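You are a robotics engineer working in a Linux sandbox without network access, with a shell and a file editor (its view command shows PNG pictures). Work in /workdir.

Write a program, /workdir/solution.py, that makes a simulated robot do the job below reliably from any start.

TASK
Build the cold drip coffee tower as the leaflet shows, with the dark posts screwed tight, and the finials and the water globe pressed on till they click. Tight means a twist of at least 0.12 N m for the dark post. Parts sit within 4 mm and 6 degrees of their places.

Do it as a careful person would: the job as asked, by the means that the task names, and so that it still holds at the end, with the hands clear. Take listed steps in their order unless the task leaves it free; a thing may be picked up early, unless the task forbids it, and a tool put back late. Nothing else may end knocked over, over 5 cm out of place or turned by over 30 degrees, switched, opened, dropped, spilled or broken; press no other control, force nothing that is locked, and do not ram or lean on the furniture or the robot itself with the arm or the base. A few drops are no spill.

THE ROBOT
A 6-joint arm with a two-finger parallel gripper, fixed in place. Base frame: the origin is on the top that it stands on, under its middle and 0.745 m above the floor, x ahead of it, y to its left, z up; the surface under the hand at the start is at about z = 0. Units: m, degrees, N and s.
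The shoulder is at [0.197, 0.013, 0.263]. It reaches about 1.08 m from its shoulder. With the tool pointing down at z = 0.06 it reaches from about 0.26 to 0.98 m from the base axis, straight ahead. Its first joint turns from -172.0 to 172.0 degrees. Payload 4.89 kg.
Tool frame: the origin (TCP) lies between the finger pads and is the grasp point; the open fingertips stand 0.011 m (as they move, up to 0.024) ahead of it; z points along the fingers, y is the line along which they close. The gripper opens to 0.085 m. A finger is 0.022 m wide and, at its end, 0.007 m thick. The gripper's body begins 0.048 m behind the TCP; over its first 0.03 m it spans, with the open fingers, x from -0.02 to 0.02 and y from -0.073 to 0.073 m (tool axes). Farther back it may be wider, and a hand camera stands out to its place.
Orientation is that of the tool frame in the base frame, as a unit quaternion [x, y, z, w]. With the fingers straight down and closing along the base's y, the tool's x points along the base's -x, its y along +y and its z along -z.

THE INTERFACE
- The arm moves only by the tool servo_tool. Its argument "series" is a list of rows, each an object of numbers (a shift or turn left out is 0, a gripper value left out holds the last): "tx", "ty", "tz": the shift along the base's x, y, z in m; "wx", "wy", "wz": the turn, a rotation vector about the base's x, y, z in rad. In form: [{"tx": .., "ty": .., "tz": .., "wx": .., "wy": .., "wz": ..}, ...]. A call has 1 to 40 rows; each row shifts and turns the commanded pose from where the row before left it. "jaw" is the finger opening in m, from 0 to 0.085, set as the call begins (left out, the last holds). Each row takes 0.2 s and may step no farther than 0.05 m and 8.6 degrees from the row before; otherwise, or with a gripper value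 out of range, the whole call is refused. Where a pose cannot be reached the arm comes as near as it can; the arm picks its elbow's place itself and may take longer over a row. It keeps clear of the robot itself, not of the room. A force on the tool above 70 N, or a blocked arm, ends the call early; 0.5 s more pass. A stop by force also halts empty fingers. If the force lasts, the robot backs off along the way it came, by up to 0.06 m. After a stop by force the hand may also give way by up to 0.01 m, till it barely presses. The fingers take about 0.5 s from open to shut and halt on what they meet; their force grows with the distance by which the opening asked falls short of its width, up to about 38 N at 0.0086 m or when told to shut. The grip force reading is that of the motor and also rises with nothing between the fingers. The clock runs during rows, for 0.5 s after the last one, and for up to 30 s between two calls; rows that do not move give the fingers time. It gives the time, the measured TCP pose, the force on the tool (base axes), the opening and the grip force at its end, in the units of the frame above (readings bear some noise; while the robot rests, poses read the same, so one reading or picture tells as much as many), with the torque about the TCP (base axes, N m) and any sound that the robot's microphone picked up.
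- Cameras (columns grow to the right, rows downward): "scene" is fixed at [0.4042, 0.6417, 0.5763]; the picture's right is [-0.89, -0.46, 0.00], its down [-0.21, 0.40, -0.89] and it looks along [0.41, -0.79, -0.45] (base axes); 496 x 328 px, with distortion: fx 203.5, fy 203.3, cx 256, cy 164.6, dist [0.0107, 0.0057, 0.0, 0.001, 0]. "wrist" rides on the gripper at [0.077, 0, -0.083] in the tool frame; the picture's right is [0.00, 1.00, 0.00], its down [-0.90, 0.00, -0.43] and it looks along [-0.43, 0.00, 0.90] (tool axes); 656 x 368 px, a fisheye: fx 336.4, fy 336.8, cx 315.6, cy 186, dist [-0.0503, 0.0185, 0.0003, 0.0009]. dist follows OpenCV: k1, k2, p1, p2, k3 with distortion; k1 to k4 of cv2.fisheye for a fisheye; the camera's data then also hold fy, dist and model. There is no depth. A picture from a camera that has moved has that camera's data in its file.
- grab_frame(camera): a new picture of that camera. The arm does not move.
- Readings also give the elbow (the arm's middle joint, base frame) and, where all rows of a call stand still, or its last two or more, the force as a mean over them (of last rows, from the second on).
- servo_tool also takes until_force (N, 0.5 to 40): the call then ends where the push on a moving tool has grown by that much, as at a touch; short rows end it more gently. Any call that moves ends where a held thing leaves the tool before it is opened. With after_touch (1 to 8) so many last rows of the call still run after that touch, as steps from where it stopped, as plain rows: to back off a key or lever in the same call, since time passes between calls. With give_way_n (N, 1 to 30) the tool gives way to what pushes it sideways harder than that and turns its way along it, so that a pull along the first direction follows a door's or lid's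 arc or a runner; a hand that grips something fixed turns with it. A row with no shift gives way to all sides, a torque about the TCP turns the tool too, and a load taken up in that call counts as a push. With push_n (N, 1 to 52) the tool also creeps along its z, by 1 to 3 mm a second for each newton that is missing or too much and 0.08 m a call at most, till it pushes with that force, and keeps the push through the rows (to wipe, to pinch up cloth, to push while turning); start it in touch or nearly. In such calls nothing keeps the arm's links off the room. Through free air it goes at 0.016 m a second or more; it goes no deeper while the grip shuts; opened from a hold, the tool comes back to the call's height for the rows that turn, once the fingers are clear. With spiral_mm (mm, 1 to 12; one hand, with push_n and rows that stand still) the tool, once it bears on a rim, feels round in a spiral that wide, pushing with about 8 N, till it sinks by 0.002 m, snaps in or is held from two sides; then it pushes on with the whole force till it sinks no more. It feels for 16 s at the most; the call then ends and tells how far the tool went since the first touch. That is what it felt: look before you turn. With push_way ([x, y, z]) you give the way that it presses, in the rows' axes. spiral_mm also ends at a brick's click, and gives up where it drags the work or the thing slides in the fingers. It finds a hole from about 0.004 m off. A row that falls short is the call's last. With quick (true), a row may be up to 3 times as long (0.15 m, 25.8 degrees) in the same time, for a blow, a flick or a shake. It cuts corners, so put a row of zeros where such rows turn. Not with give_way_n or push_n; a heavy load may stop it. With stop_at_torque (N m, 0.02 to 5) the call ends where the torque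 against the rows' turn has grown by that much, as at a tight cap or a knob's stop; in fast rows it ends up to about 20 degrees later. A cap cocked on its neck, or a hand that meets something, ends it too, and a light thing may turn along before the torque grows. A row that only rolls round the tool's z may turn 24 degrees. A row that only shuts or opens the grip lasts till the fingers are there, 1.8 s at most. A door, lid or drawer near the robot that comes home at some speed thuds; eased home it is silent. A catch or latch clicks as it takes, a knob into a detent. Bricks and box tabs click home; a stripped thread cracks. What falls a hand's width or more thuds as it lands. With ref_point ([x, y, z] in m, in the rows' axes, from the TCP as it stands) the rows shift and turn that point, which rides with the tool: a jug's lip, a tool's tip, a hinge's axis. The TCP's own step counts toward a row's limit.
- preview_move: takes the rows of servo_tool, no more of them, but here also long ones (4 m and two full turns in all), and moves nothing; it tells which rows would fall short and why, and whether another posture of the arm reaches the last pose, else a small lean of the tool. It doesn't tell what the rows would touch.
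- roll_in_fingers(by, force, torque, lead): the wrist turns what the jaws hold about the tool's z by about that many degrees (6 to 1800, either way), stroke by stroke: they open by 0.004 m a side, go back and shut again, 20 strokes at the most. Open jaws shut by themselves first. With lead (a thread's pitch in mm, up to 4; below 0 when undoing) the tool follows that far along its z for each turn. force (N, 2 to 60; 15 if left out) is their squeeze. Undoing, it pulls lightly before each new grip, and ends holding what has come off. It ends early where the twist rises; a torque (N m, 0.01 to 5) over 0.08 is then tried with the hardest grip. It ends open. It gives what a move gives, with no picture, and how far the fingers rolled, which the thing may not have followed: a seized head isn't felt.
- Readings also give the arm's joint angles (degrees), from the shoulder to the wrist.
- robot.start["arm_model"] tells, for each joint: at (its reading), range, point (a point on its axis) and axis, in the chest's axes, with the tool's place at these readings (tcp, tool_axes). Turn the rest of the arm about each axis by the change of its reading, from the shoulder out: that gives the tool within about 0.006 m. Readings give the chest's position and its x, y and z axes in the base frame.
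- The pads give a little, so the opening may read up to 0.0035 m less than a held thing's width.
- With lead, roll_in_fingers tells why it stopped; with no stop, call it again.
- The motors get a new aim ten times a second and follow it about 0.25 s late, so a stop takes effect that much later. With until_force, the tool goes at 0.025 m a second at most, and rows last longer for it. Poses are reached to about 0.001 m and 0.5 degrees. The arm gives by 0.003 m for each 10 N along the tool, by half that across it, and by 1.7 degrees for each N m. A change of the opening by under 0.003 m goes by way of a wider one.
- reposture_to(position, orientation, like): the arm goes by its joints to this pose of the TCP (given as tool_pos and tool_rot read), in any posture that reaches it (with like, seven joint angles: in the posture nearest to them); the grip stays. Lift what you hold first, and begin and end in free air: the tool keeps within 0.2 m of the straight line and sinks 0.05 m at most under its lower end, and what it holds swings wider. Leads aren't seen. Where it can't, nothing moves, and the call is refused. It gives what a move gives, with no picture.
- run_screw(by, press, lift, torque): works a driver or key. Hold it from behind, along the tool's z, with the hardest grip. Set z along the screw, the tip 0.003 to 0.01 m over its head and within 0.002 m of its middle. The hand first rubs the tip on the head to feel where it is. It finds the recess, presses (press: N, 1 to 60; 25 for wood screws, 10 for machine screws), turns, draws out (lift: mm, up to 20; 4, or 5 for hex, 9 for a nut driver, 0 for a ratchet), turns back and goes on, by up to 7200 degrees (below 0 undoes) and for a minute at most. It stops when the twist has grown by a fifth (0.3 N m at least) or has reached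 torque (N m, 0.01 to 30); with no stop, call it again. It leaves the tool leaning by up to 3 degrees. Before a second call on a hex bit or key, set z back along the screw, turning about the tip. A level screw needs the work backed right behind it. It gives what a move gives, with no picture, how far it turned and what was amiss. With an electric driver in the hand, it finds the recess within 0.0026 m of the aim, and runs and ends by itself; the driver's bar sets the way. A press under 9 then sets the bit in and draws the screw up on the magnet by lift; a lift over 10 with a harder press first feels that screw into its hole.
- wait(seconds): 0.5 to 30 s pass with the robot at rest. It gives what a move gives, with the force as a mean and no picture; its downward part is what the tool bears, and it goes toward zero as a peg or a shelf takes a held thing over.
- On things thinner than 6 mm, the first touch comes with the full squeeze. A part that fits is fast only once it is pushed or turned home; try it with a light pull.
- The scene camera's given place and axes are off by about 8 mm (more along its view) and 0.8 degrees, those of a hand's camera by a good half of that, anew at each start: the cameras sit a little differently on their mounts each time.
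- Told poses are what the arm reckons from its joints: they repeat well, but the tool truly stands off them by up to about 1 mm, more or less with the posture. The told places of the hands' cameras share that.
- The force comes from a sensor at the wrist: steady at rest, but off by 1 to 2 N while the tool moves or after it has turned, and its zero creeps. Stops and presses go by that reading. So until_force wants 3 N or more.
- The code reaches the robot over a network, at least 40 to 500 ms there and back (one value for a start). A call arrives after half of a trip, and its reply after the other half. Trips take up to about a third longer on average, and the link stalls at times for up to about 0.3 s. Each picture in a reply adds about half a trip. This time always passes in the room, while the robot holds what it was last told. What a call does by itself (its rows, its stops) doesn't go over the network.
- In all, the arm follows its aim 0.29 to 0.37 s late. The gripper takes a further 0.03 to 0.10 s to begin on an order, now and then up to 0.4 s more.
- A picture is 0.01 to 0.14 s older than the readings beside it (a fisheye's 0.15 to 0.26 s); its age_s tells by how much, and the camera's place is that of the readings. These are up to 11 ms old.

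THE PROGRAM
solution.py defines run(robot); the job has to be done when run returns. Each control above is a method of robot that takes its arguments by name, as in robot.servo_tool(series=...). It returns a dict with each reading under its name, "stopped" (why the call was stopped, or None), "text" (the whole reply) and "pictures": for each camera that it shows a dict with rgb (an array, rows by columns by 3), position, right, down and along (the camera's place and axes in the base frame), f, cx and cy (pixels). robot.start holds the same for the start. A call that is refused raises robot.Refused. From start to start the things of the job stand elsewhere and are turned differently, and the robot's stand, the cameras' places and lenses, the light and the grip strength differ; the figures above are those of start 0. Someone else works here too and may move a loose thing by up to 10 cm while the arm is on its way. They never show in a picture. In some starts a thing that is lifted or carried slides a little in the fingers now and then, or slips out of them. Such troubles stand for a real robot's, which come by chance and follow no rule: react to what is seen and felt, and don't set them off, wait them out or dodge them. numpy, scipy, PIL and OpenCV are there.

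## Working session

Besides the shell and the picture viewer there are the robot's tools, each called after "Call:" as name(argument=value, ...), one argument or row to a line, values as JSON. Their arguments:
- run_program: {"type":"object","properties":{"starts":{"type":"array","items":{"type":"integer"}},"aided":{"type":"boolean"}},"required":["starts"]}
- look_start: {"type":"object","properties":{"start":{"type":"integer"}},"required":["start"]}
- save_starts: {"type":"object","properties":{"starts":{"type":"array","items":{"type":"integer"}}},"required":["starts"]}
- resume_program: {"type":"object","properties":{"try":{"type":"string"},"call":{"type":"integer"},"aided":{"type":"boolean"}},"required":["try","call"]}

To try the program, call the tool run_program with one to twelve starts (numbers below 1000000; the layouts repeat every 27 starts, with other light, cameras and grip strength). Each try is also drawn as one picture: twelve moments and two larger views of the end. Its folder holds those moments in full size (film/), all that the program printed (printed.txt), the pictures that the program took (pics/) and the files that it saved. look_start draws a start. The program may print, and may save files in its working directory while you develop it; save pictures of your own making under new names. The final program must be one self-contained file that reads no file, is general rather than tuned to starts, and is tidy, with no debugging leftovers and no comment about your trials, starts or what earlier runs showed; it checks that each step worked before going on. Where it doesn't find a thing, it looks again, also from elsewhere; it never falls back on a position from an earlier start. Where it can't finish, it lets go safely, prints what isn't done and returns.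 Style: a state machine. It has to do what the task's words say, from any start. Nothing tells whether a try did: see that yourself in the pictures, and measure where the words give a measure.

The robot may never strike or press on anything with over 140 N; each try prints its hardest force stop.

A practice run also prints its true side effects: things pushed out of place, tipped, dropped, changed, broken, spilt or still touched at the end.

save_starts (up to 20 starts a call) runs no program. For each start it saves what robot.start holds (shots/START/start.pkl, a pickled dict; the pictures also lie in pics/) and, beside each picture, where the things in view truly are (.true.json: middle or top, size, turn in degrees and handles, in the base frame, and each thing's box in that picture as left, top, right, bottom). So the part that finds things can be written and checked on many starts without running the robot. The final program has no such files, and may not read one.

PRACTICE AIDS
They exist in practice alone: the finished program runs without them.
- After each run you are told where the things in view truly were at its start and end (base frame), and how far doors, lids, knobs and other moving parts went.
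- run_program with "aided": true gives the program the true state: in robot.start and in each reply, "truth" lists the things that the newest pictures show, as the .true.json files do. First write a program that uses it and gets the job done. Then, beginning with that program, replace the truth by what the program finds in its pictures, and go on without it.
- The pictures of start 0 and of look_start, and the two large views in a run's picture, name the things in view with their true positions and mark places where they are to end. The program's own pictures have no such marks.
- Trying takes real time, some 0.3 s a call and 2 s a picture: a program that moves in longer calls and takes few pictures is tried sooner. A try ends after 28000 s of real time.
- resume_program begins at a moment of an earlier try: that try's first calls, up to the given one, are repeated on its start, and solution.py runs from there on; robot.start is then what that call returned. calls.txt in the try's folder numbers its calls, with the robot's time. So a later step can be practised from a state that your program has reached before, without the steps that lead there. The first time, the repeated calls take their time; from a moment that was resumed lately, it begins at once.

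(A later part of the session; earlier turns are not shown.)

Call:
run_program(
  starts=[100,101,102,103,104,105,106,107,108,109,110,111],
  aided=false,
)

```text
start 100: the program ran to its end; ended at 1146 s after 560 calls; force stops 0; side effects: none; picture: runs/029_start100/film.png
truly, at the start (base frame, m): tower base middle [0.675, -0.173, 0.018], turned 135.0 degrees; pale post middle [0.771, -0.453, 0.082], turned 129.0 degrees; pale post middle [0.733, -0.407, 0.082], turned 129.0 degrees; pale post middle [0.695, -0.361, 0.082], turned 129.0 degrees; coffee carafe middle [0.52, -0.1, 0.041], turned 115.0 degrees; wide ring plate middle [0.84, -0.26, 0.005], turned -50.0 degrees; grounds glass middle [0.618, -0.034, 0.035], turned 72.0 degrees; ceramic filter middle [0.478, 0.005, 0.025], turned -150.0 degrees; drip dish middle [0.351, -0.068, 0.009], turned -8.0 degrees; valve plate middle [0.994, -0.39, 0.005], turned -120.0 degrees; drip valve middle [1.025, -0.247, 0.026], turned -169.0 degrees; globe lid middle [0.497, 0.151, 0.016], turned -91.0 degrees; dark post middle [0.817, -0.415, 0.079], turned 129.0 degrees; brass finial middle [0.629, 0.135, 0.013], turned -28.0 degrees; dark post middle [0.779, -0.369, 0.079], turned 129.0 degrees; brass finial middle [0.652, 0.039, 0.013], turned 179.0 degrees
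truly, at the end (base frame, m): tower base middle [0.675, -0.173, 0.018], turned 135.0 degrees; pale post middle [0.736, -0.189, 0.188], turned 153.0 degrees; pale post middle [0.629, -0.218, 0.188], turned -147.0 degrees; pale post middle [0.658, -0.111, 0.188], turned 94.0 degrees; coffee carafe middle [0.674, -0.173, 0.065], turned 125.0 degrees; wide ring plate middle [0.69, -0.177, 0.121], turned -105.0 degrees; grounds glass middle [0.673, -0.173, 0.153], turned 78.0 degrees; ceramic filter middle [0.673, -0.173, 0.155], turned -154.0 degrees; drip dish middle [0.673, -0.173, 0.19], turned 7.0 degrees; valve plate middle [0.662, -0.184, 0.235], turned 135.0 degrees; drip valve middle [0.673, -0.173, 0.236], turned -155.0 degrees; globe lid middle [0.672, -0.173, 0.338], turned -116.0 degrees; dark post middle [0.737, -0.19, 0.083], turned 84.0 degrees; brass finial middle [0.658, -0.111, 0.253], turned -50.0 degrees; dark post middle [0.629, -0.218, 0.083], turned 94.0 degrees; brass finial middle [0.736, -0.189, 0.253], turned 128.0 degrees
APPROACH: the carafe is not seen as it was
The tower is built.
real time 1387 cpu 60 calls 560 MB 441

start 101: the program ran to its end; ended at 1241 s after 626 calls; force stops 0; side effects: none; picture: runs/029_start101/film.png
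truly, at the start (base frame, m): tower base middle [0.575, -0.209, 0.018], turned 139.0 degrees; pale post middle [0.731, -0.492, 0.082], turned 132.0 degrees; pale post middle [0.691, -0.448, 0.082], turned 132.0 degrees; pale post middle [0.651, -0.403, 0.082], turned 132.0 degrees; coffee carafe middle [0.332, 0.175, 0.041], turned 76.0 degrees; wide ring plate middle [0.768, -0.271, 0.005], turned -45.0 degrees; grounds glass middle [0.633, -0.07, 0.035], turned 147.0 degrees; ceramic filter middle [0.443, -0.146, 0.025], turned -125.0 degrees; drip dish middle [0.403, -0.078, 0.009], turned -145.0 degrees; valve plate middle [0.89, -0.384, 0.005], turned 128.0 degrees; drip valve middle [0.459, -0.031, 0.026], turned -60.0 degrees; globe lid middle [0.581, -0.004, 0.016], turned 30.0 degrees; dark post middle [0.776, -0.451, 0.079], turned 132.0 degrees; brass finial middle [0.502, -0.101, 0.013], turned 177.0 degrees; dark post middle [0.735, -0.407, 0.079], turned 132.0 degrees; brass finial middle [0.448, 0.02, 0.013], turned -53.0 degrees
truly, at the end (base frame, m): tower base middle [0.574, -0.209, 0.018], turned 138.0 degrees; pale post middle [0.637, -0.221, 0.188], turned 170.0 degrees; pale post middle [0.532, -0.257, 0.188], turned -130.0 degrees; pale post middle [0.554, -0.148, 0.188], turned 109.0 degrees; coffee carafe middle [0.575, -0.209, 0.065], turned 69.0 degrees; wide ring plate middle [0.59, -0.212, 0.121], turned -101.0 degrees; grounds glass middle [0.574, -0.208, 0.153], turned 137.0 degrees; ceramic filter middle [0.574, -0.207, 0.155], turned -116.0 degrees; drip dish middle [0.574, -0.207, 0.19], turned 164.0 degrees; valve plate middle [0.59, -0.212, 0.235], turned -101.0 degrees; drip valve middle [0.574, -0.208, 0.236], turned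 18.0 degrees; globe lid middle [0.573, -0.208, 0.338], turned 16.0 degrees; dark post middle [0.637, -0.222, 0.083], turned -116.0 degrees; brass finial middle [0.532, -0.257, 0.253], turned 174.0 degrees; dark post middle [0.532, -0.257, 0.083], turned 92.0 degrees; brass finial middle [0.554, -0.148, 0.253], turned -10.0 degrees
CARRY: the valve is not in the fingers
RECOVER: a move was stopped: stopped in row 3: the held thing left the tool; the commanded pose is now the measured one
APPROACH: the valve is not seen as it was
The tower is built.
real time 1461 cpu 68 calls 626 MB 447

start 102: the program ran to its end; ended at 1097 s after 499 calls; force stops 0; side effects: none; picture: runs/029_start102/film.png
truly, at the start (base frame, m): tower base middle [0.675, -0.173, 0.018], turned 135.0 degrees; pale post middle [0.791, -0.433, 0.082], turned 151.0 degrees; pale post middle [0.738, -0.404, 0.082], turned 151.0 degrees; pale post middle [0.686, -0.375, 0.082], turned 151.0 degrees; coffee carafe middle [0.483, -0.05, 0.041], turned 2.0 degrees; wide ring plate middle [0.883, -0.242, 0.005], turned -107.0 degrees; grounds glass middle [0.518, -0.211, 0.035], turned -150.0 degrees; ceramic filter middle [0.607, 0.069, 0.025], turned -46.0 degrees; drip dish middle [0.772, 0.002, 0.009], turned -41.0 degrees; valve plate middle [1.025, -0.363, 0.005], turned 59.0 degrees; drip valve middle [0.684, -0.001, 0.026], turned -87.0 degrees; globe lid middle [0.485, 0.188, 0.016], turned 39.0 degrees; dark post middle [0.82, -0.38, 0.079], turned 151.0 degrees; brass finial middle [0.57, -0.079, 0.013], turned 27.0 degrees; dark post middle [0.767, -0.352, 0.079], turned 151.0 degrees; brass finial middle [0.401, 0.169, 0.013], turned -157.0 degrees
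truly, at the end (base frame, m): tower base middle [0.674, -0.173, 0.018], turned 135.0 degrees; pale post middle [0.736, -0.191, 0.188], turned 176.0 degrees; pale post middle [0.629, -0.219, 0.188], turned -124.0 degrees; pale post middle [0.658, -0.112, 0.188], turned 117.0 degrees; coffee carafe middle [0.675, -0.174, 0.065], turned 8.0 degrees; wide ring plate middle [0.671, -0.158, 0.121], turned 15.0 degrees; grounds glass middle [0.675, -0.175, 0.153], turned -134.0 degrees; ceramic filter middle [0.675, -0.176, 0.155], turned -59.0 degrees; drip dish middle [0.675, -0.175, 0.19], turned -37.0 degrees; valve plate middle [0.67, -0.159, 0.235], turned 15.0 degrees; drip valve middle [0.674, -0.175, 0.236], turned -92.0 degrees; globe lid middle [0.674, -0.175, 0.338], turned 4.0 degrees; dark post middle [0.736, -0.19, 0.083], turned -114.0 degrees; brass finial middle [0.736, -0.191, 0.253], turned 23.0 degrees; dark post middle [0.629, -0.219, 0.083], turned -156.0 degrees; brass finial middle [0.629, -0.219, 0.253], turned 132.0 degrees
The tower is built.
real time 1248 cpu 40 calls 499 MB 379

start 103: the program ran to its end; ended at 1136 s after 561 calls; force stops 0; side effects: none; picture: runs/029_start103/film.png
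truly, at the start (base frame, m): tower base middle [0.671, -0.176, 0.018], turned 138.0 degrees; pale post middle [0.761, -0.445, 0.082], turned 123.0 degrees; pale post middle [0.728, -0.394, 0.082], turned 123.0 degrees; pale post middle [0.696, -0.344, 0.082], turned 123.0 degrees; coffee carafe middle [0.433, -0.007, 0.041], turned 98.0 degrees; wide ring plate middle [0.855, -0.265, 0.005], turned -43.0 degrees; grounds glass middle [0.616, 0.066, 0.035], turned -23.0 degrees; ceramic filter middle [0.74, -0.013, 0.025], turned 12.0 degrees; drip dish middle [0.463, 0.226, 0.009], turned -36.0 degrees; valve plate middle [1.002, -0.381, 0.005], turned -53.0 degrees; drip valve middle [0.641, -0.016, 0.026], turned 124.0 degrees; globe lid middle [0.501, 0.129, 0.016], turned 66.0 degrees; dark post middle [0.811, -0.412, 0.079], turned 123.0 degrees; brass finial middle [0.499, -0.075, 0.013], turned 97.0 degrees; dark post middle [0.779, -0.362, 0.079], turned 123.0 degrees; brass finial middle [0.59, 0.18, 0.013], turned 59.0 degrees
truly, at the end (base frame, m): tower base middle [0.67, -0.177, 0.018], turned 138.0 degrees; pale post middle [0.733, -0.191, 0.188], turned 150.0 degrees; pale post middle [0.627, -0.224, 0.188], turned -145.0 degrees; pale post middle [0.651, -0.116, 0.188], turned 90.0 degrees; coffee carafe middle [0.67, -0.177, 0.065], turned 105.0 degrees; wide ring plate middle [0.687, -0.181, 0.121], turned -102.0 degrees; grounds glass middle [0.671, -0.177, 0.153], turned -44.0 degrees; ceramic filter middle [0.672, -0.177, 0.155], turned -7.0 degrees; drip dish middle [0.671, -0.177, 0.19], turned -167.0 degrees; valve plate middle [0.687, -0.18, 0.235], turned -102.0 degrees; drip valve middle [0.671, -0.177, 0.236], turned 153.0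 degrees; globe lid middle [0.671, -0.177, 0.338], turned 33.0 degrees; dark post middle [0.733, -0.19, 0.083], turned 89.0 degrees; brass finial middle [0.651, -0.116, 0.253], turned 101.0 degrees; dark post middle [0.627, -0.224, 0.083], turned 100.0 degrees; brass finial middle [0.627, -0.224, 0.253], turned 34.0 degrees
CARRY: the ring plate is not in the fingers
CARRY: the valve plate is not in the fingers
The tower is built.
real time 1360 cpu 49 calls 561 MB 386

start 104: the program ran to its end; ended at 1123 s after 547 calls; force stops 0; side effects: none; picture: runs/029_start104/film.png
truly, at the start (base frame, m): tower base middle [0.64, -0.138, 0.018], turned 135.0 degrees; pale post middle [0.75, -0.445, 0.082], turned 135.0 degrees; pale post middle [0.707, -0.403, 0.082], turned 135.0 degrees; pale post middle [0.665, -0.36, 0.082], turned 135.0 degrees; coffee carafe middle [0.431, -0.081, 0.041], turned -53.0 degrees; wide ring plate middle [0.784, -0.234, 0.005], turned 44.0 degrees; grounds glass middle [0.493, 0.223, 0.035], turned 26.0 degrees; ceramic filter middle [0.848, -0.098, 0.025], turned -98.0 degrees; drip dish middle [0.595, -0.281, 0.009], turned 47.0 degrees; valve plate middle [0.956, -0.323, 0.005], turned -13.0 degrees; drip valve middle [0.895, -0.171, 0.026], turned 35.0 degrees; globe lid middle [0.677, 0.046, 0.016], turned 113.0 degrees; dark post middle [0.792, -0.403, 0.079], turned 135.0 degrees; brass finial middle [0.582, 0.154, 0.013], turned 1.0 degrees; dark post middle [0.75, -0.36, 0.079], turned 135.0 degrees; brass finial middle [0.435, 0.251, 0.013], turned -153.0 degrees
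truly, at the end (base frame, m): tower base middle [0.639, -0.138, 0.018], turned 135.0 degrees; pale post middle [0.7, -0.154, 0.188], turned 160.0 degrees; pale post middle [0.593, -0.183, 0.188], turned -142.0 degrees; pale post middle [0.621, -0.076, 0.188], turned 93.0 degrees; coffee carafe middle [0.637, -0.138, 0.065], turned -97.0 degrees; wide ring plate middle [0.634, -0.123, 0.121], turned 15.0 degrees; grounds glass middle [0.637, -0.138, 0.153], turned -12.0 degrees; ceramic filter middle [0.637, -0.139, 0.155], turned -61.0 degrees; drip dish middle [0.637, -0.139, 0.19], turned 21.0 degrees; valve plate middle [0.626, -0.15, 0.235], turned 135.0 degrees; drip valve middle [0.637, -0.138, 0.236], turned 41.0 degrees; globe lid middle [0.636, -0.139, 0.338], turned 98.0 degrees; dark post middle [0.7, -0.154, 0.083], turned -107.0 degrees; brass finial middle [0.593, -0.183, 0.253], turned -8.0 degrees; dark post middle [0.593, -0.183, 0.083], turned 101.0 degrees; brass finial middle [0.621, -0.076, 0.253], turned 137.0 degrees
GRASP: the fingers did not close on the filter as they should
The tower is built.
real time 1336 cpu 51 calls 547 MB 440

start 105: the program ran to its end; ended at 1141 s after 565 calls; force stops 0; side effects: none; picture: runs/029_start105/film.png
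truly, at the start (base frame, m): tower base middle [0.662, -0.16, 0.018], turned 135.0 degrees; pale post middle [0.829, -0.5, 0.082], turned 131.0 degrees; pale post middle [0.79, -0.455, 0.082], turned 131.0 degrees; pale post middle [0.751, -0.41, 0.082], turned 131.0 degrees; coffee carafe middle [0.395, 0.061, 0.041], turned -96.0 degrees; wide ring plate middle [0.884, -0.272, 0.005], turned -46.0 degrees; grounds glass middle [0.723, 0.006, 0.035], turned -127.0 degrees; ceramic filter middle [0.504, 0.26, 0.025], turned 148.0 degrees; drip dish middle [0.489, 0.123, 0.009], turned 135.0 degrees; valve plate middle [1.005, -0.401, 0.005], turned 39.0 degrees; drip valve middle [0.875, -0.103, 0.026], turned -158.0 degrees; globe lid middle [0.486, -0.125, 0.016], turned -82.0 degrees; dark post middle [0.875, -0.461, 0.079], turned 131.0 degrees; brass finial middle [0.639, 0.0, 0.013], turned 96.0 degrees; dark post middle [0.835, -0.416, 0.079], turned 131.0 degrees; brass finial middle [0.43, 0.198, 0.013], turned -28.0 degrees
truly, at the end (base frame, m): tower base middle [0.662, -0.159, 0.018], turned 134.0 degrees; pale post middle [0.723, -0.177, 0.188], turned 176.0 degrees; pale post middle [0.615, -0.203, 0.188], turned -146.0 degrees; pale post middle [0.646, -0.097, 0.188], turned 95.0 degrees; coffee carafe middle [0.661, -0.158, 0.065], turned -97.0 degrees; wide ring plate middle [0.659, -0.144, 0.121], turned 14.0 degrees; grounds glass middle [0.663, -0.159, 0.153], turned -142.0 degrees; ceramic filter middle [0.664, -0.16, 0.155], turned 105.0 degrees; drip dish middle [0.663, -0.159, 0.19], turned 109.0 degrees; valve plate middle [0.658, -0.143, 0.235], turned 14.0 degrees; drip valve middle [0.662, -0.159, 0.236], turned -135.0 degrees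; globe lid middle [0.663, -0.159, 0.338], turned -79.0 degrees; dark post middle [0.723, -0.177, 0.083], turned -139.0 degrees; brass finial middle [0.723, -0.177, 0.253], turned 123.0 degrees; dark post middle [0.616, -0.203, 0.083], turned 102.0 degrees; brass finial middle [0.615, -0.203, 0.253], turned -174.0 degrees
CARRY: the valve plate is not in the fingers
The tower is built.
real time 1369 cpu 49 calls 565 MB 378

start 106: the program ran to its end; ended at 1042 s after 513 calls; force stops 0; side effects: none; picture: runs/029_start106/film.png
truly, at the start (base frame, m): tower base middle [0.642, -0.214, 0.018], turned -136.0 degrees; pale post middle [0.768, -0.451, 0.082], turned 116.0 degrees; pale post middle [0.742, -0.397, 0.082], turned 116.0 degrees; pale post middle [0.716, -0.343, 0.082], turned 116.0 degrees; coffee carafe middle [0.558, -0.056, 0.041], turned -110.0 degrees; wide ring plate middle [0.862, -0.257, 0.005], turned -46.0 degrees; grounds glass middle [0.705, 0.014, 0.035], turned -168.0 degrees; ceramic filter middle [0.718, -0.096, 0.025], turned 132.0 degrees; drip dish middle [0.466, 0.002, 0.009], turned 62.0 degrees; valve plate middle [1.017, -0.322, 0.005], turned 48.0 degrees; drip valve middle [0.596, 0.035, 0.026], turned -38.0 degrees; globe lid middle [0.55, 0.163, 0.016], turned 56.0 degrees; dark post middle [0.822, -0.425, 0.079], turned 116.0 degrees; brass finial middle [0.51, 0.266, 0.013], turned 55.0 degrees; dark post middle [0.796, -0.371, 0.079], turned 116.0 degrees; brass finial middle [0.66, -0.034, 0.013], turned 44.0 degrees
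truly, at the end (base frame, m): tower base middle [0.642, -0.213, 0.018], turned -136.0 degrees; pale post middle [0.66, -0.152, 0.188], turned 60.0 degrees; pale post middle [0.58, -0.228, 0.188], turned 150.0 degrees; coffee carafe middle [0.642, -0.214, 0.065], turned -136.0 degrees; wide ring plate middle [0.654, -0.225, 0.121], turned -136.0 degrees; grounds glass middle [0.642, -0.213, 0.153], turned 167.0 degrees; ceramic filter middle [0.643, -0.213, 0.155], turned -153.0 degrees; drip dish middle [0.643, -0.213, 0.19], turned 46.0 degrees; valve plate middle [0.654, -0.225, 0.235], turned -136.0 degrees; drip valve middle [0.642, -0.214, 0.236], turned -64.0 degrees; globe lid middle [0.642, -0.213, 0.338], turned 21.0 degrees; brass finial middle [0.659, -0.152, 0.253], turned -2.0 degrees; dark post middle [0.58, -0.229, 0.083], turned 106.0 degrees; brass finial middle [0.58, -0.228, 0.253], turned 30.0 degrees; dark post middle [0.66, -0.152, 0.083], turned 111.0 degrees; brass finial middle [0.687, -0.259, 0.253], turned -114.0 degrees
The tower is built.
real time 1219 cpu 41 calls 513 MB 378

start 107: the program ran to its end; ended at 1164 s after 554 calls; force stops 0; side effects: none; picture: runs/029_start107/film.png
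truly, at the start (base frame, m): tower base middle [0.675, -0.173, 0.018], turned 135.0 degrees; pale post middle [0.82, -0.497, 0.082], turned 135.0 degrees; pale post middle [0.778, -0.454, 0.082], turned 135.0 degrees; pale post middle [0.735, -0.411, 0.082], turned 135.0 degrees; coffee carafe middle [0.488, -0.068, 0.041], turned -162.0 degrees; wide ring plate middle [0.874, -0.236, 0.005], turned -45.0 degrees; grounds glass middle [0.58, -0.028, 0.035], turned -133.0 degrees; ceramic filter middle [0.701, 0.01, 0.025], turned -156.0 degrees; drip dish middle [0.517, 0.048, 0.009], turned -54.0 degrees; valve plate middle [1.005, -0.354, 0.005], turned -91.0 degrees; drip valve middle [0.908, -0.133, 0.026], turned 83.0 degrees; globe lid middle [0.452, 0.119, 0.016], turned -42.0 degrees; dark post middle [0.862, -0.454, 0.079], turned 135.0 degrees; brass finial middle [0.634, 0.093, 0.013], turned -125.0 degrees; dark post middle [0.82, -0.412, 0.079], turned 135.0 degrees; brass finial middle [0.407, 0.016, 0.013], turned -2.0 degrees
truly, at the end (base frame, m): tower base middle [0.673, -0.174, 0.018], turned 134.0 degrees; pale post middle [0.734, -0.191, 0.188], turned 159.0 degrees; pale post middle [0.627, -0.218, 0.188], turned -142.0 degrees; pale post middle [0.657, -0.112, 0.188], turned 99.0 degrees; coffee carafe middle [0.672, -0.174, 0.065], turned -148.0 degrees; wide ring plate middle [0.668, -0.158, 0.121], turned 14.0 degrees; grounds glass middle [0.672, -0.174, 0.153], turned -136.0 degrees; ceramic filter middle [0.671, -0.174, 0.155], turned -172.0 degrees; drip dish middle [0.672, -0.175, 0.19], turned 1.0 degrees; valve plate middle [0.66, -0.186, 0.235], turned 134.0 degrees; drip valve middle [0.671, -0.174, 0.236], turned 87.0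 degrees; globe lid middle [0.67, -0.175, 0.338], turned -68.0 degrees; dark post middle [0.735, -0.191, 0.083], turned 96.0 degrees; brass finial middle [0.627, -0.218, 0.253], turned -133.0 degrees; dark post middle [0.627, -0.218, 0.083], turned 99.0 degrees; brass finial middle [0.657, -0.112, 0.253], turned -7.0 degrees
APPROACH: the glass is not seen as it was
The tower is built.
real time 1370 cpu 54 calls 554 MB 440

start 108: the program ran to its end; ended at 1561 s after 775 calls; force stops 0; side effects: none; picture: runs/029_start108/film.png
truly, at the start (base frame, m): tower base middle [0.637, -0.17, 0.018], turned 131.0 degrees; pale post middle [0.784, -0.477, 0.082], turned 132.0 degrees; pale post middle [0.744, -0.433, 0.082], turned 132.0 degrees; pale post middle [0.704, -0.388, 0.082], turned 132.0 degrees; coffee carafe middle [0.469, -0.109, 0.041], turned 132.0 degrees; wide ring plate middle [0.853, -0.229, 0.005], turned -147.0 degrees; grounds glass middle [0.482, 0.256, 0.035], turned 124.0 degrees; ceramic filter middle [0.606, 0.015, 0.025], turned -88.0 degrees; drip dish middle [0.505, 0.025, 0.009], turned 139.0 degrees; valve plate middle [1.033, -0.357, 0.005], turned 57.0 degrees; drip valve middle [0.9, -0.423, 0.026], turned -46.0 degrees; globe lid middle [0.481, 0.133, 0.016], turned 115.0 degrees; dark post middle [0.829, -0.437, 0.079], turned 132.0 degrees; brass finial middle [0.61, 0.096, 0.013], turned 144.0 degrees; dark post middle [0.788, -0.393, 0.079], turned 132.0 degrees; brass finial middle [0.704, 0.063, 0.013], turned -138.0 degrees
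truly, at the end (base frame, m): tower base middle [0.637, -0.17, 0.018], turned 130.0 degrees; pale post middle [0.588, -0.211, 0.188], turned -148.0 degrees; pale post middle [0.625, -0.107, 0.188], turned 91.0 degrees; coffee carafe middle [0.637, -0.17, 0.065], turned 143.0 degrees; wide ring plate middle [0.652, -0.176, 0.121], turned -110.0 degrees; grounds glass middle [0.638, -0.17, 0.153], turned 95.0 degrees; ceramic filter middle [0.639, -0.17, 0.155], turned -107.0 degrees; drip dish middle [0.638, -0.17, 0.19], turned 161.0 degrees; valve plate middle [0.624, -0.181, 0.235], turned 130.0 degrees; drip valve middle [0.636, -0.17, 0.236], turned -45.0 degrees; globe lid middle [0.636, -0.17, 0.338], turned 86.0 degrees; brass finial middle [0.625, -0.107, 0.253], turned 78.0 degrees; dark post middle [0.588, -0.212, 0.083], turned 95.0 degrees; brass finial middle [0.697, -0.192, 0.253], turned -157.0 degrees; dark post middle [0.625, -0.107, 0.083], turned 104.0 degrees; brass finial middle [0.588, -0.211, 0.253], turned -174.0 degrees
CARRY: the valve is not in the fingers
GRASP: the fingers met something on their way to the valve
GRASP: the fingers met something on their way to the valve
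GRASP: the fingers met something on their way to the valve
GRASP: the fingers met something on their way to the valve
GRASP: the fingers met something on their way to the valve
The tower is built.
real time 2044 cpu 117 calls 775 MB 445

start 109: the program ran to its end; ended at 1210 s after 601 calls; force stops 0; side effects: none; picture: runs/029_start109/film.png
truly, at the start (base frame, m): tower base middle [0.605, -0.103, 0.018], turned 135.0 degrees; pale post middle [0.724, -0.38, 0.082], turned 135.0 degrees; pale post middle [0.682, -0.337, 0.082], turned 135.0 degrees; pale post middle [0.64, -0.295, 0.082], turned 135.0 degrees; coffee carafe middle [0.449, -0.013, 0.041], turned -127.0 degrees; wide ring plate middle [0.814, -0.148, 0.005], turned -43.0 degrees; grounds glass middle [0.473, -0.165, 0.035], turned -46.0 degrees; ceramic filter middle [0.432, 0.329, 0.025], turned 109.0 degrees; drip dish middle [0.521, 0.234, 0.009], turned -43.0 degrees; valve plate middle [0.995, -0.265, 0.005], turned -45.0 degrees; drip valve middle [0.856, -0.278, 0.026], turned 81.0 degrees; globe lid middle [0.39, 0.243, 0.016], turned 118.0 degrees; dark post middle [0.767, -0.337, 0.079], turned 135.0 degrees; brass finial middle [0.571, 0.109, 0.013], turned -88.0 degrees; dark post middle [0.724, -0.295, 0.079], turned 135.0 degrees; brass finial middle [0.604, 0.065, 0.013], turned 58.0 degrees
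truly, at the end (base frame, m): tower base middle [0.603, -0.102, 0.018], turned 135.0 degrees; pale post middle [0.665, -0.12, 0.188], turned 159.0 degrees; pale post middle [0.557, -0.147, 0.188], turned -151.0 degrees; pale post middle [0.587, -0.041, 0.188], turned 87.0 degrees; coffee carafe middle [0.603, -0.103, 0.065], turned -122.0 degrees; wide ring plate middle [0.599, -0.087, 0.121], turned 15.0 degrees; grounds glass middle [0.603, -0.103, 0.153], turned -31.0 degrees; ceramic filter middle [0.603, -0.103, 0.155], turned 56.0 degrees; drip dish middle [0.603, -0.104, 0.19], turned -88.0 degrees; valve plate middle [0.619, -0.108, 0.235], turned -106.0 degrees; drip valve middle [0.602, -0.103, 0.236], turned 95.0 degrees; globe lid middle [0.602, -0.104, 0.338], turned 72.0 degrees; dark post middle [0.665, -0.119, 0.083], turned 87.0 degrees; brass finial middle [0.587, -0.041, 0.253], turned -63.0 degrees; dark post middle [0.558, -0.147, 0.083], turned 101.0 degrees; brass finial middle [0.557, -0.147, 0.253], turned 2.0 degrees
CARRY: the dark post is not in the fingers
CARRY: the ring plate is not in the fingers
CARRY: the ring plate is not in the fingers
The tower is built.
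real time 1431 cpu 76 calls 601 MB 443

start 110: the program ran to its end; ended at 1210 s after 519 calls; force stops 0; side effects: none; picture: runs/029_start110/film.png
truly, at the start (base frame, m): tower base middle [0.684, -0.195, 0.018], turned -47.0 degrees; pale post middle [0.8, -0.503, 0.082], turned 130.0 degrees; pale post middle [0.761, -0.457, 0.082], turned 130.0 degrees; pale post middle [0.722, -0.411, 0.082], turned 130.0 degrees; coffee carafe middle [0.498, -0.137, 0.041], turned 137.0 degrees; wide ring plate middle [0.909, -0.161, 0.005], turned -39.0 degrees; grounds glass middle [0.602, -0.061, 0.035], turned 149.0 degrees; ceramic filter middle [0.441, 0.246, 0.025], turned 25.0 degrees; drip dish middle [0.491, -0.01, 0.009], turned -120.0 degrees; valve plate middle [0.985, -0.365, 0.005], turned 178.0 degrees; drip valve middle [0.689, 0.001, 0.026], turned -5.0 degrees; globe lid middle [0.41, 0.125, 0.016], turned -167.0 degrees; dark post middle [0.846, -0.464, 0.079], turned 130.0 degrees; brass finial middle [0.765, -0.01, 0.013], turned 15.0 degrees; dark post middle [0.807, -0.418, 0.079], turned 130.0 degrees; brass finial middle [0.569, 0.063, 0.013], turned 106.0 degrees
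truly, at the end (base frame, m): tower base middle [0.684, -0.195, 0.018], turned -46.0 degrees; pale post middle [0.623, -0.178, 0.188], turned 154.0 degrees; pale post middle [0.73, -0.152, 0.188], turned -146.0 degrees; coffee carafe middle [0.684, -0.195, 0.065], turned 95.0 degrees; wide ring plate middle [0.696, -0.184, 0.121], turned -46.0 degrees; grounds glass middle [0.685, -0.196, 0.153], turned 147.0 degrees; ceramic filter middle [0.685, -0.197, 0.155], turned -129.0 degrees; drip dish middle [0.684, -0.197, 0.19], turned -128.0 degrees; valve plate middle [0.688, -0.211, 0.235], turned -166.0 degrees; drip valve middle [0.683, -0.196, 0.236], turned -20.0 degrees; globe lid middle [0.682, -0.196, 0.338], turned 167.0 degrees; brass finial middle [0.699, -0.258, 0.253], turned 37.0 degrees; dark post middle [0.623, -0.177, 0.083], turned 105.0 degrees; brass finial middle [0.73, -0.152, 0.253], turned 86.0 degrees; dark post middle [0.73, -0.151, 0.083], turned 105.0 degrees; brass finial middle [0.623, -0.178, 0.253], turned 155.0 degrees
The tower is built.
real time 1367 cpu 45 calls 519 MB 376

start 111: the program ran to its end; ended at 1230 s after 554 calls; force stops 0; side effects: none; picture: runs/029_start111/film.png
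truly, at the start (base frame, m): tower base middle [0.687, -0.204, 0.018], turned 139.0 degrees; pale post middle [0.819, -0.508, 0.082], turned 124.0 degrees; pale post middle [0.786, -0.458, 0.082], turned 124.0 degrees; pale post middle [0.752, -0.409, 0.082], turned 124.0 degrees; coffee carafe middle [0.477, -0.092, 0.041], turned -50.0 degrees; wide ring plate middle [0.914, -0.175, 0.005], turned -45.0 degrees; grounds glass middle [0.72, 0.011, 0.035], turned -122.0 degrees; ceramic filter middle [0.619, -0.023, 0.025], turned 137.0 degrees; drip dish middle [0.492, 0.197, 0.009], turned -2.0 degrees; valve plate middle [0.996, -0.345, 0.005], turned 105.0 degrees; drip valve middle [0.621, 0.062, 0.026], turned -53.0 degrees; globe lid middle [0.419, 0.09, 0.016], turned 143.0 degrees; dark post middle [0.869, -0.475, 0.079], turned 124.0 degrees; dark post middle [0.835, -0.425, 0.079], turned 124.0 degrees; brass finial middle [0.576, -0.056, 0.013], turned 23.0 degrees; dark post middle [0.802, -0.375, 0.079], turned 124.0 degrees
truly, at the end (base frame, m): tower base middle [0.686, -0.204, 0.018], turned 139.0 degrees; pale post middle [0.75, -0.216, 0.188], turned 172.0 degrees; pale post middle [0.645, -0.253, 0.188], turned 34.0 degrees; pale post middle [0.665, -0.144, 0.188], turned 93.0 degrees; coffee carafe middle [0.686, -0.205, 0.065], turned -30.0 degrees; wide ring plate middle [0.681, -0.189, 0.121], turned 19.0 degrees; grounds glass middle [0.686, -0.205, 0.153], turned -142.0 degrees; drip dish middle [0.687, -0.205, 0.19], turned -45.0 degrees; valve plate middle [0.676, -0.217, 0.235], turned 139.0 degrees; drip valve middle [0.686, -0.206, 0.236], turned -73.0 degrees; globe lid middle [0.686, -0.206, 0.338], turned 122.0 degrees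; dark post middle [0.749, -0.216, 0.083], turned 64.0 degrees; brass finial middle [0.75, -0.216, 0.253], turned 177.0 degrees; dark post middle [0.645, -0.252, 0.083], turned 111.0 degrees; brass finial middle [0.665, -0.144, 0.253], turned 33.0 degrees; dark post middle [0.665, -0.143, 0.083], turned 103.0 degrees
The tower is built.
real time 1419 cpu 49 calls 554 MB 378
```

```bash
cd /workdir; python sm.py 029; ls runs/029_start111 | grep -v pkl
```

```text
##### runs/029_start100
found 18 of 18 [('dark post', 0.86)] [] mount [1.8 -1.0 8.7] [-0.2 -0.3 0.4] | shift valve plate | 
  0 valve plate SLID v13 match 0.79 -> 0.87 [-0.5 -0.0 1.5] lean 0.0 | shift valve | 
  3 carafe >> APPROACH: the carafe is not seen as it was | found 15 of 15 [] [('carafe', '[0.455 -0.112 0.041]', 0, 0, 1.02)] mount [1.8 -1.0 8.7] [-0.2 -0.3 0.4] | found 15 of 15 [] [('carafe', '[0.455 -0.112 0.041]', 0, 0, 1.09)] mount [1.8 -1.0 8.7] [-0.2 -0.3 0.4] | 
  17 lid >> The tower is built. | 
  17 lid >> real time 1387 cpu 60 calls 560 MB 441
  low: v31 carafe 0.07, v31 carafe 0.08, v62 pale post 0.42, v65 pale post 0.44
##### runs/029_start101
found 18 of 18 [] [] mount [3.8 -0.2 4.1] [-0.0 0.1 0.3] | shift valve plate | shift globe | 
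  0 globe SLID v17 match 0.42 -> 0.53 [0.4 -0.0 -1.7] lean 0.0 | shift ring plate | 
  0 ring plate SLID v21 match 0.05 -> 0.74 [-2.7 0.4 -1.6] lean 0.0 | 
  4 ring plate SLID v41 match 0.01 -> 0.78 [3.9 0.4 0.1] lean 0.0 | 
  15 valve ! servo_tool thud None  [0.5, -0.7, -0.6] 0.0 | 
  15 valve >> CARRY: the valve is not in the fingers | 
  15 valve ! servo_tool None stopped in row 3: the held thing left the tool; the commanded pose is now the measured one  [0.4, -0.1, -0.2] 0. | 
  15 valve >> RECOVER: a move was stopped: stopped in row 3: the held thing left the tool; the commanded pose is now the measured one | found 3 of 3 [('valve', 0.9)] [('valve', '[0.444 -0.054 0.014]', 90, -122, 0.9)] mount [3.8 -0.2 4.1] [-0.0 0.1 0.3] | found 3 of 3 [('valve', 0.81)] [('valve', '[0.443 -0.056 0.014]', 87, -124, 0.81)] mount [3.8 -0.2 4.1] [-0.0 0.1 0.3] | 
  15 valve >> APPROACH: the valve is not seen as it was | found 3 of 3 [('valve', 0.91)] [('valve', '[0.444 -0.055 0.014]', 90, -125, 0.91)] mount [3.8 -0.2 4.1] [-0.0 0.1 0.3] | found 3 of 3 [] [('valve', '[0.442 -0.057 0.011]', 68, -125, 1.07)] mount [3.8 -0.2 4.1] [-0.0 0.1 0.3] | 
  17 lid >> The tower is built. | 
  17 lid >> real time 1461 cpu 68 calls 626 MB 447
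  low: v60 pale post 0.38, v94 valve 0.42, v94 valve 0.43
##### runs/029_start102
found 18 of 18 [] [] mount [1.9 1.2 -1.8] [-0.1 0.3 0.6] | shift valve plate | 
  17 lid >> The tower is built. | 
  17 lid >> real time 1248 cpu 40 calls 499 MB 379
  low: v48 pale post 0.36, v49 dark post 0.40, v52 pale post 0.39
##### runs/029_start103
found 18 of 18 [('dark post', 0.91)] [] mount [3.2 0.6 -6.1] [0.1 0.3 0.7] | shift valve plate | 
  4 ring plate ! servo_tool thud stopped in row 8: the held thing left the tool; the commanded pose is now the measured one  [-0.8, 0.1, -1.1] 0. | 
  4 ring plate >> CARRY: the ring plate is not in the fingers | found 14 of 14 [] [] mount [3.2 0.6 -6.1] [0.1 0.3 0.7] | 
  4 ring plate SLID v40 match 0.05 -> 0.81 [3.1 0.5 -0.2] lean 0.0 | 
  6 filter SLID v48 match 0.74 -> 0.79 [0.0 -0.0 3.1] lean 0.0 | 
  11 valve plate ! servo_tool None stopped in row 7: the held thing left the tool; the commanded pose is now the measured one  [0.3, 0.2, -0.3] 0.0 | 
  11 valve plate >> CARRY: the valve plate is not in the fingers | found 7 of 7 [] [] mount [3.2 0.6 -6.1] [0.1 0.3 0.7] | 
  14 finial SLID v87 match 0.45 -> 0.67 [0.3 0.0 -2.0] lean 0.0 | 
  17 lid >> The tower is built. | 
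  17 lid >> real time 1360 cpu 49 calls 561 MB 386
  low: v64 dark post 0.44, v87 pale post 0.38
##### runs/029_start104
found 18 of 18 [] [] mount [-0.9 0.4 6.7] [-0.4 -0.0 0.4] | shift valve plate | 
  6 filter >> GRASP: the fingers did not close on the filter as they should | found 12 of 12 [] [('filter', '[0.804 -0.180 0.025]', 0, 0, 1.27)] mount [-0.9 0.4 6.7] [-0.4 -0.0 0.4] | found 12 of 12 [] [('filter', '[0.804 -0.180 0.025]', 0, 0, 1.37)] mount [-0.9 0.4 6.7] [-0.4 -0.0 0.4] | 
  6 filter SLID v52 match 0.69 -> 0.74 [0.0 -0.0 2.3] lean 0.0 | 
  8 pale post SLID v60 match 0.65 -> 0.86 [0.0 0.0 6.1] lean 0.0 | 
  15 valve SLID v88 match 0.33 -> 0.67 [0.0 0.0 2.7] lean 0.0 | 
  16 globe SLID v92 match 0.28 -> 0.70 [-0.0 0.0 7.0] lean 0.0 | 
  17 lid >> The tower is built. | 
  17 lid >> real time 1336 cpu 51 calls 547 MB 440
  low: v40 filter -0.00, v68 dark post 0.32
##### runs/029_start105
found 18 of 18 [] [] mount [-0.6 0.2 1.8] [0.1 -0.0 0.4] | shift valve plate | 0 dark post:2 pecks | shift dark post | 
  11 valve plate ! servo_tool thud stopped in row 5: the held thing left the tool; the commanded pose is now the measured one  [-0.3, -0.1, -0.4] 0 | 
  11 valve plate >> CARRY: the valve plate is not in the fingers | found 7 of 7 [] [] mount [-0.6 0.2 1.8] [0.1 -0.0 0.4] | 
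  17 lid >> The tower is built. | 
  17 lid >> real time 1369 cpu 49 calls 565 MB 378
  low: v51 pale post 0.37, v52 pale post 0.44, v84 pale post 0.42
##### runs/029_start106
found 18 of 18 [('dark post', 0.88)] [] mount [1.4 -2.2 -4.1] [0.0 -0.1 0.3] | shift valve plate | 1 dark post:3 pecks | 
  17 lid >> The tower is built. | 
  17 lid >> real time 1219 cpu 41 calls 513 MB 378
  low: v22 dark post 0.41, v49 dark post 0.43, v57 dark post 0.25
##### runs/029_start107
found 18 of 18 [('rack', 0.89)] [] mount [-1.8 0.9 1.6] [-0.4 0.1 0.3] | shift valve plate | shift dark post | 
  5 glass >> APPROACH: the glass is not seen as it was | found 13 of 13 [('rack', 0.89)] [('glass', '[0.487 -0.032 0.035]', 0, -129, 1.31)] mount [-1.8 0.9 1.6] [-0.4 0.1 0.3] | found 13 of 13 [('rack', 0.89)] [('glass', '[0.487 -0.033 0.035]', 0, -129, 1.11)] mount [-1.8 0.9 1.6] [-0.4 0.1 0.3] | 
  17 lid >> The tower is built. | 
  17 lid >> real time 1370 cpu 54 calls 554 MB 440
  low: v39 glass 0.09, v39 glass 0.15, v61 pale post 0.42
##### runs/029_start108
found 18 of 18 [('rack', 0.91)] [] mount [2.2 -2.0 8.8] [-0.1 0.3 0.5] | 
  1 dark post SLID v17 match 0.53 -> 0.61 [-0.0 -0.0 3.0] lean 0.0 | 
  4 ring plate SLID v29 match 0.09 -> 0.78 [3.0 -0.3 -0.3] lean 0.0 | shift valve plate | 
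  6 filter SLID v41 match 0.76 -> 0.77 [-0.0 0.0 2.1] lean 0.0 | 10 pale post:3 pecks | 
  15 valve ! servo_tool None stopped in row 6: the held thing left the tool; the commanded pose is now the measured one  [0.1, 0.0, -0.4] 0.0 | 
  15 valve >> CARRY: the valve is not in the fingers | found 3 of 3 [('rack', 0.91)] [('valve', '[0.892 -0.439 0.014]', 90, -103, 0.97)] mount [2.2 -2.0 8.8] [-0.1 0.3 0.5] | found 3 of 3 [('rack', 0.91)] [('valve', '[0.891 -0.443 0.011]', 68, -116, 1.16)] mount [2.2 -2.0 8.8] [-0.1 0.3 0.5] | shift valve | 
  15 valve >> GRASP: the fingers met something on their way to the valve | found 3 of 3 [('rack', 0.91)] [('valve', '[0.892 -0.439 0.014]', 90, -103, 0.98)] mount [2.2 -2.0 8.8] [-0.1 0.3 0.5] | found 3 of 3 [('rack', 0.91)] [('valve', '[0.891 -0.443 0.011]', 68, -116, 1.15)] mount [2.2 -2.0 8.8] [-0.1 0.3 0.5] | shift valve | 
  15 valve >> GRASP: the fingers met something on their way to the valve | found 3 of 3 [('rack', 0.91)] [('valve', '[0.892 -0.439 0.014]', 90, -103, 0.96)] mount [2.2 -2.0 8.8] [-0.1 0.3 0.5] | found 3 of 3 [('rack', 0.91)] [('valve', '[0.891 -0.443 0.011]', 68, -116, 1.16)] mount [2.2 -2.0 8.8] [-0.1 0.3 0.5] | shift valve | 
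  15 valve >> GRASP: the fingers met something on their way to the valve | found 3 of 3 [('rack', 0.91)] [('valve', '[0.892 -0.439 0.014]', 90, -103, 0.97)] mount [2.2 -2.0 8.8] [-0.1 0.3 0.5] | found 3 of 3 [('rack', 0.91)] [('valve', '[0.891 -0.443 0.011]', 68, -116, 1.14)] mount [2.2 -2.0 8.8] [-0.1 0.3 0.5] | shift valve | 
  15 valve >> GRASP: the fingers met something on their way to the valve | found 3 of 3 [('rack', 0.91)] [('valve', '[0.892 -0.439 0.014]', 90, -103, 0.96)] mount [2.2 -2.0 8.8] [-0.1 0.3 0.5] | found 3 of 3 [('rack', 0.91)] [('valve', '[0.891 -0.443 0.011]', 68, -116, 1.15)] mount [2.2 -2.0 8.8] [-0.1 0.3 0.5] | shift valve | 
  15 valve >> GRASP: the fingers met something on their way to the valve | found 3 of 3 [('rack', 0.91)] [('valve', '[0.892 -0.439 0.014]', 90, -103, 0.96)] mount [2.2 -2.0 8.8] [-0.1 0.3 0.5] | found 3 of 3 [('rack', 0.91)] [('valve', '[0.891 -0.443 0.011]', 68, -116, 1.15)] mount [2.2 -2.0 8.8] [-0.1 0.3 0.5] | shift valve | shift valve | 
  17 lid >> The tower is built. | 
  17 lid >> real time 2044 cpu 117 calls 775 MB 445
  low: v47 pale post 0.39, v57 dark post 0.44, v73 pale post 0.44
##### runs/029_start109
found 18 of 18 [] [] mount [-2.4 1.5 1.3] [-0.1 0.3 0.6] | shift valve plate | 
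  1 dark post >> CARRY: the dark post is not in the fingers | 
  1 dark post ! servo_tool thud None  [0.0, 0.0, -0.8] 0.0851 | found 17 of 17 [] [('dark post', '[0.725 -0.295 0.079]', 0, 55, 1.25)] mount [-2.4 1.5 1.3] [-0.1 0.3 0.6] | found 17 of 17 [] [('dark post', '[0.725 -0.295 0.079]', 0, 127, 1.23)] mount [-2.4 1.5 1.3] [-0.1 0.3 0.6] | 1 dark post:3 pecks | 
  4 ring plate ! servo_tool None stopped in row 8: the held thing left the tool; the commanded pose is now the measured one  [0.3, 0.0, -0.8] 0.0 | 
  4 ring plate >> CARRY: the ring plate is not in the fingers | found 14 of 14 [] [] mount [-2.4 1.5 1.3] [-0.1 0.3 0.6] | 
  4 ring plate ! servo_tool None stopped in row 8: the held thing left the tool; the commanded pose is now the measured one  [0.0, -0.5, -0.9] 0. | 
  4 ring plate >> CARRY: the ring plate is not in the fingers | found 14 of 14 [] [] mount [-2.4 1.5 1.3] [-0.1 0.3 0.6] | 
  6 filter SLID v66 match 0.53 -> 0.79 [-0.0 -0.0 3.1] lean 0.0 | 
  9 pale post SLID v78 match 0.65 -> 0.85 [0.0 0.1 8.1] lean 0.0 | 
  17 lid >> The tower is built. | 
  17 lid >> real time 1431 cpu 76 calls 601 MB 443
  low: v73 pale post 0.40, v82 dark post 0.29, v98 pale post 0.44
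##### runs/029_start110
found 18 of 18 [] [] mount [-0.8 2.0 -2.2] [0.1 0.3 0.6] | shift valve plate | 
  0 valve plate SLID v13 match 0.41 -> 0.92 [1.0 -0.0 6.2] lean 5.7 | shift dark post | 
  4 ring plate SLID v37 match 0.19 -> 0.73 [0.5 0.2 0.7] lean 0.0 | 
  17 lid >> The tower is built. | 
  17 lid >> real time 1367 cpu 45 calls 519 MB 376
##### runs/029_start111
found 18 of 18 [('dark post', 0.91)] [] mount [3.0 -0.1 2.7] [-0.1 0.2 0.4] | 0 dark post:3 pecks | 1 dark post:3 pecks | shift dark post | 2 dark post:3 pecks | shift valve plate | 
  17 lid >> The tower is built. | 
  17 lid >> real time 1419 cpu 49 calls 554 MB 378
  low: v57 dark post 0.38, v72 finial 0.40
calls.txt
film
film.png
log.txt
pics
printed.txt
solution.py
```

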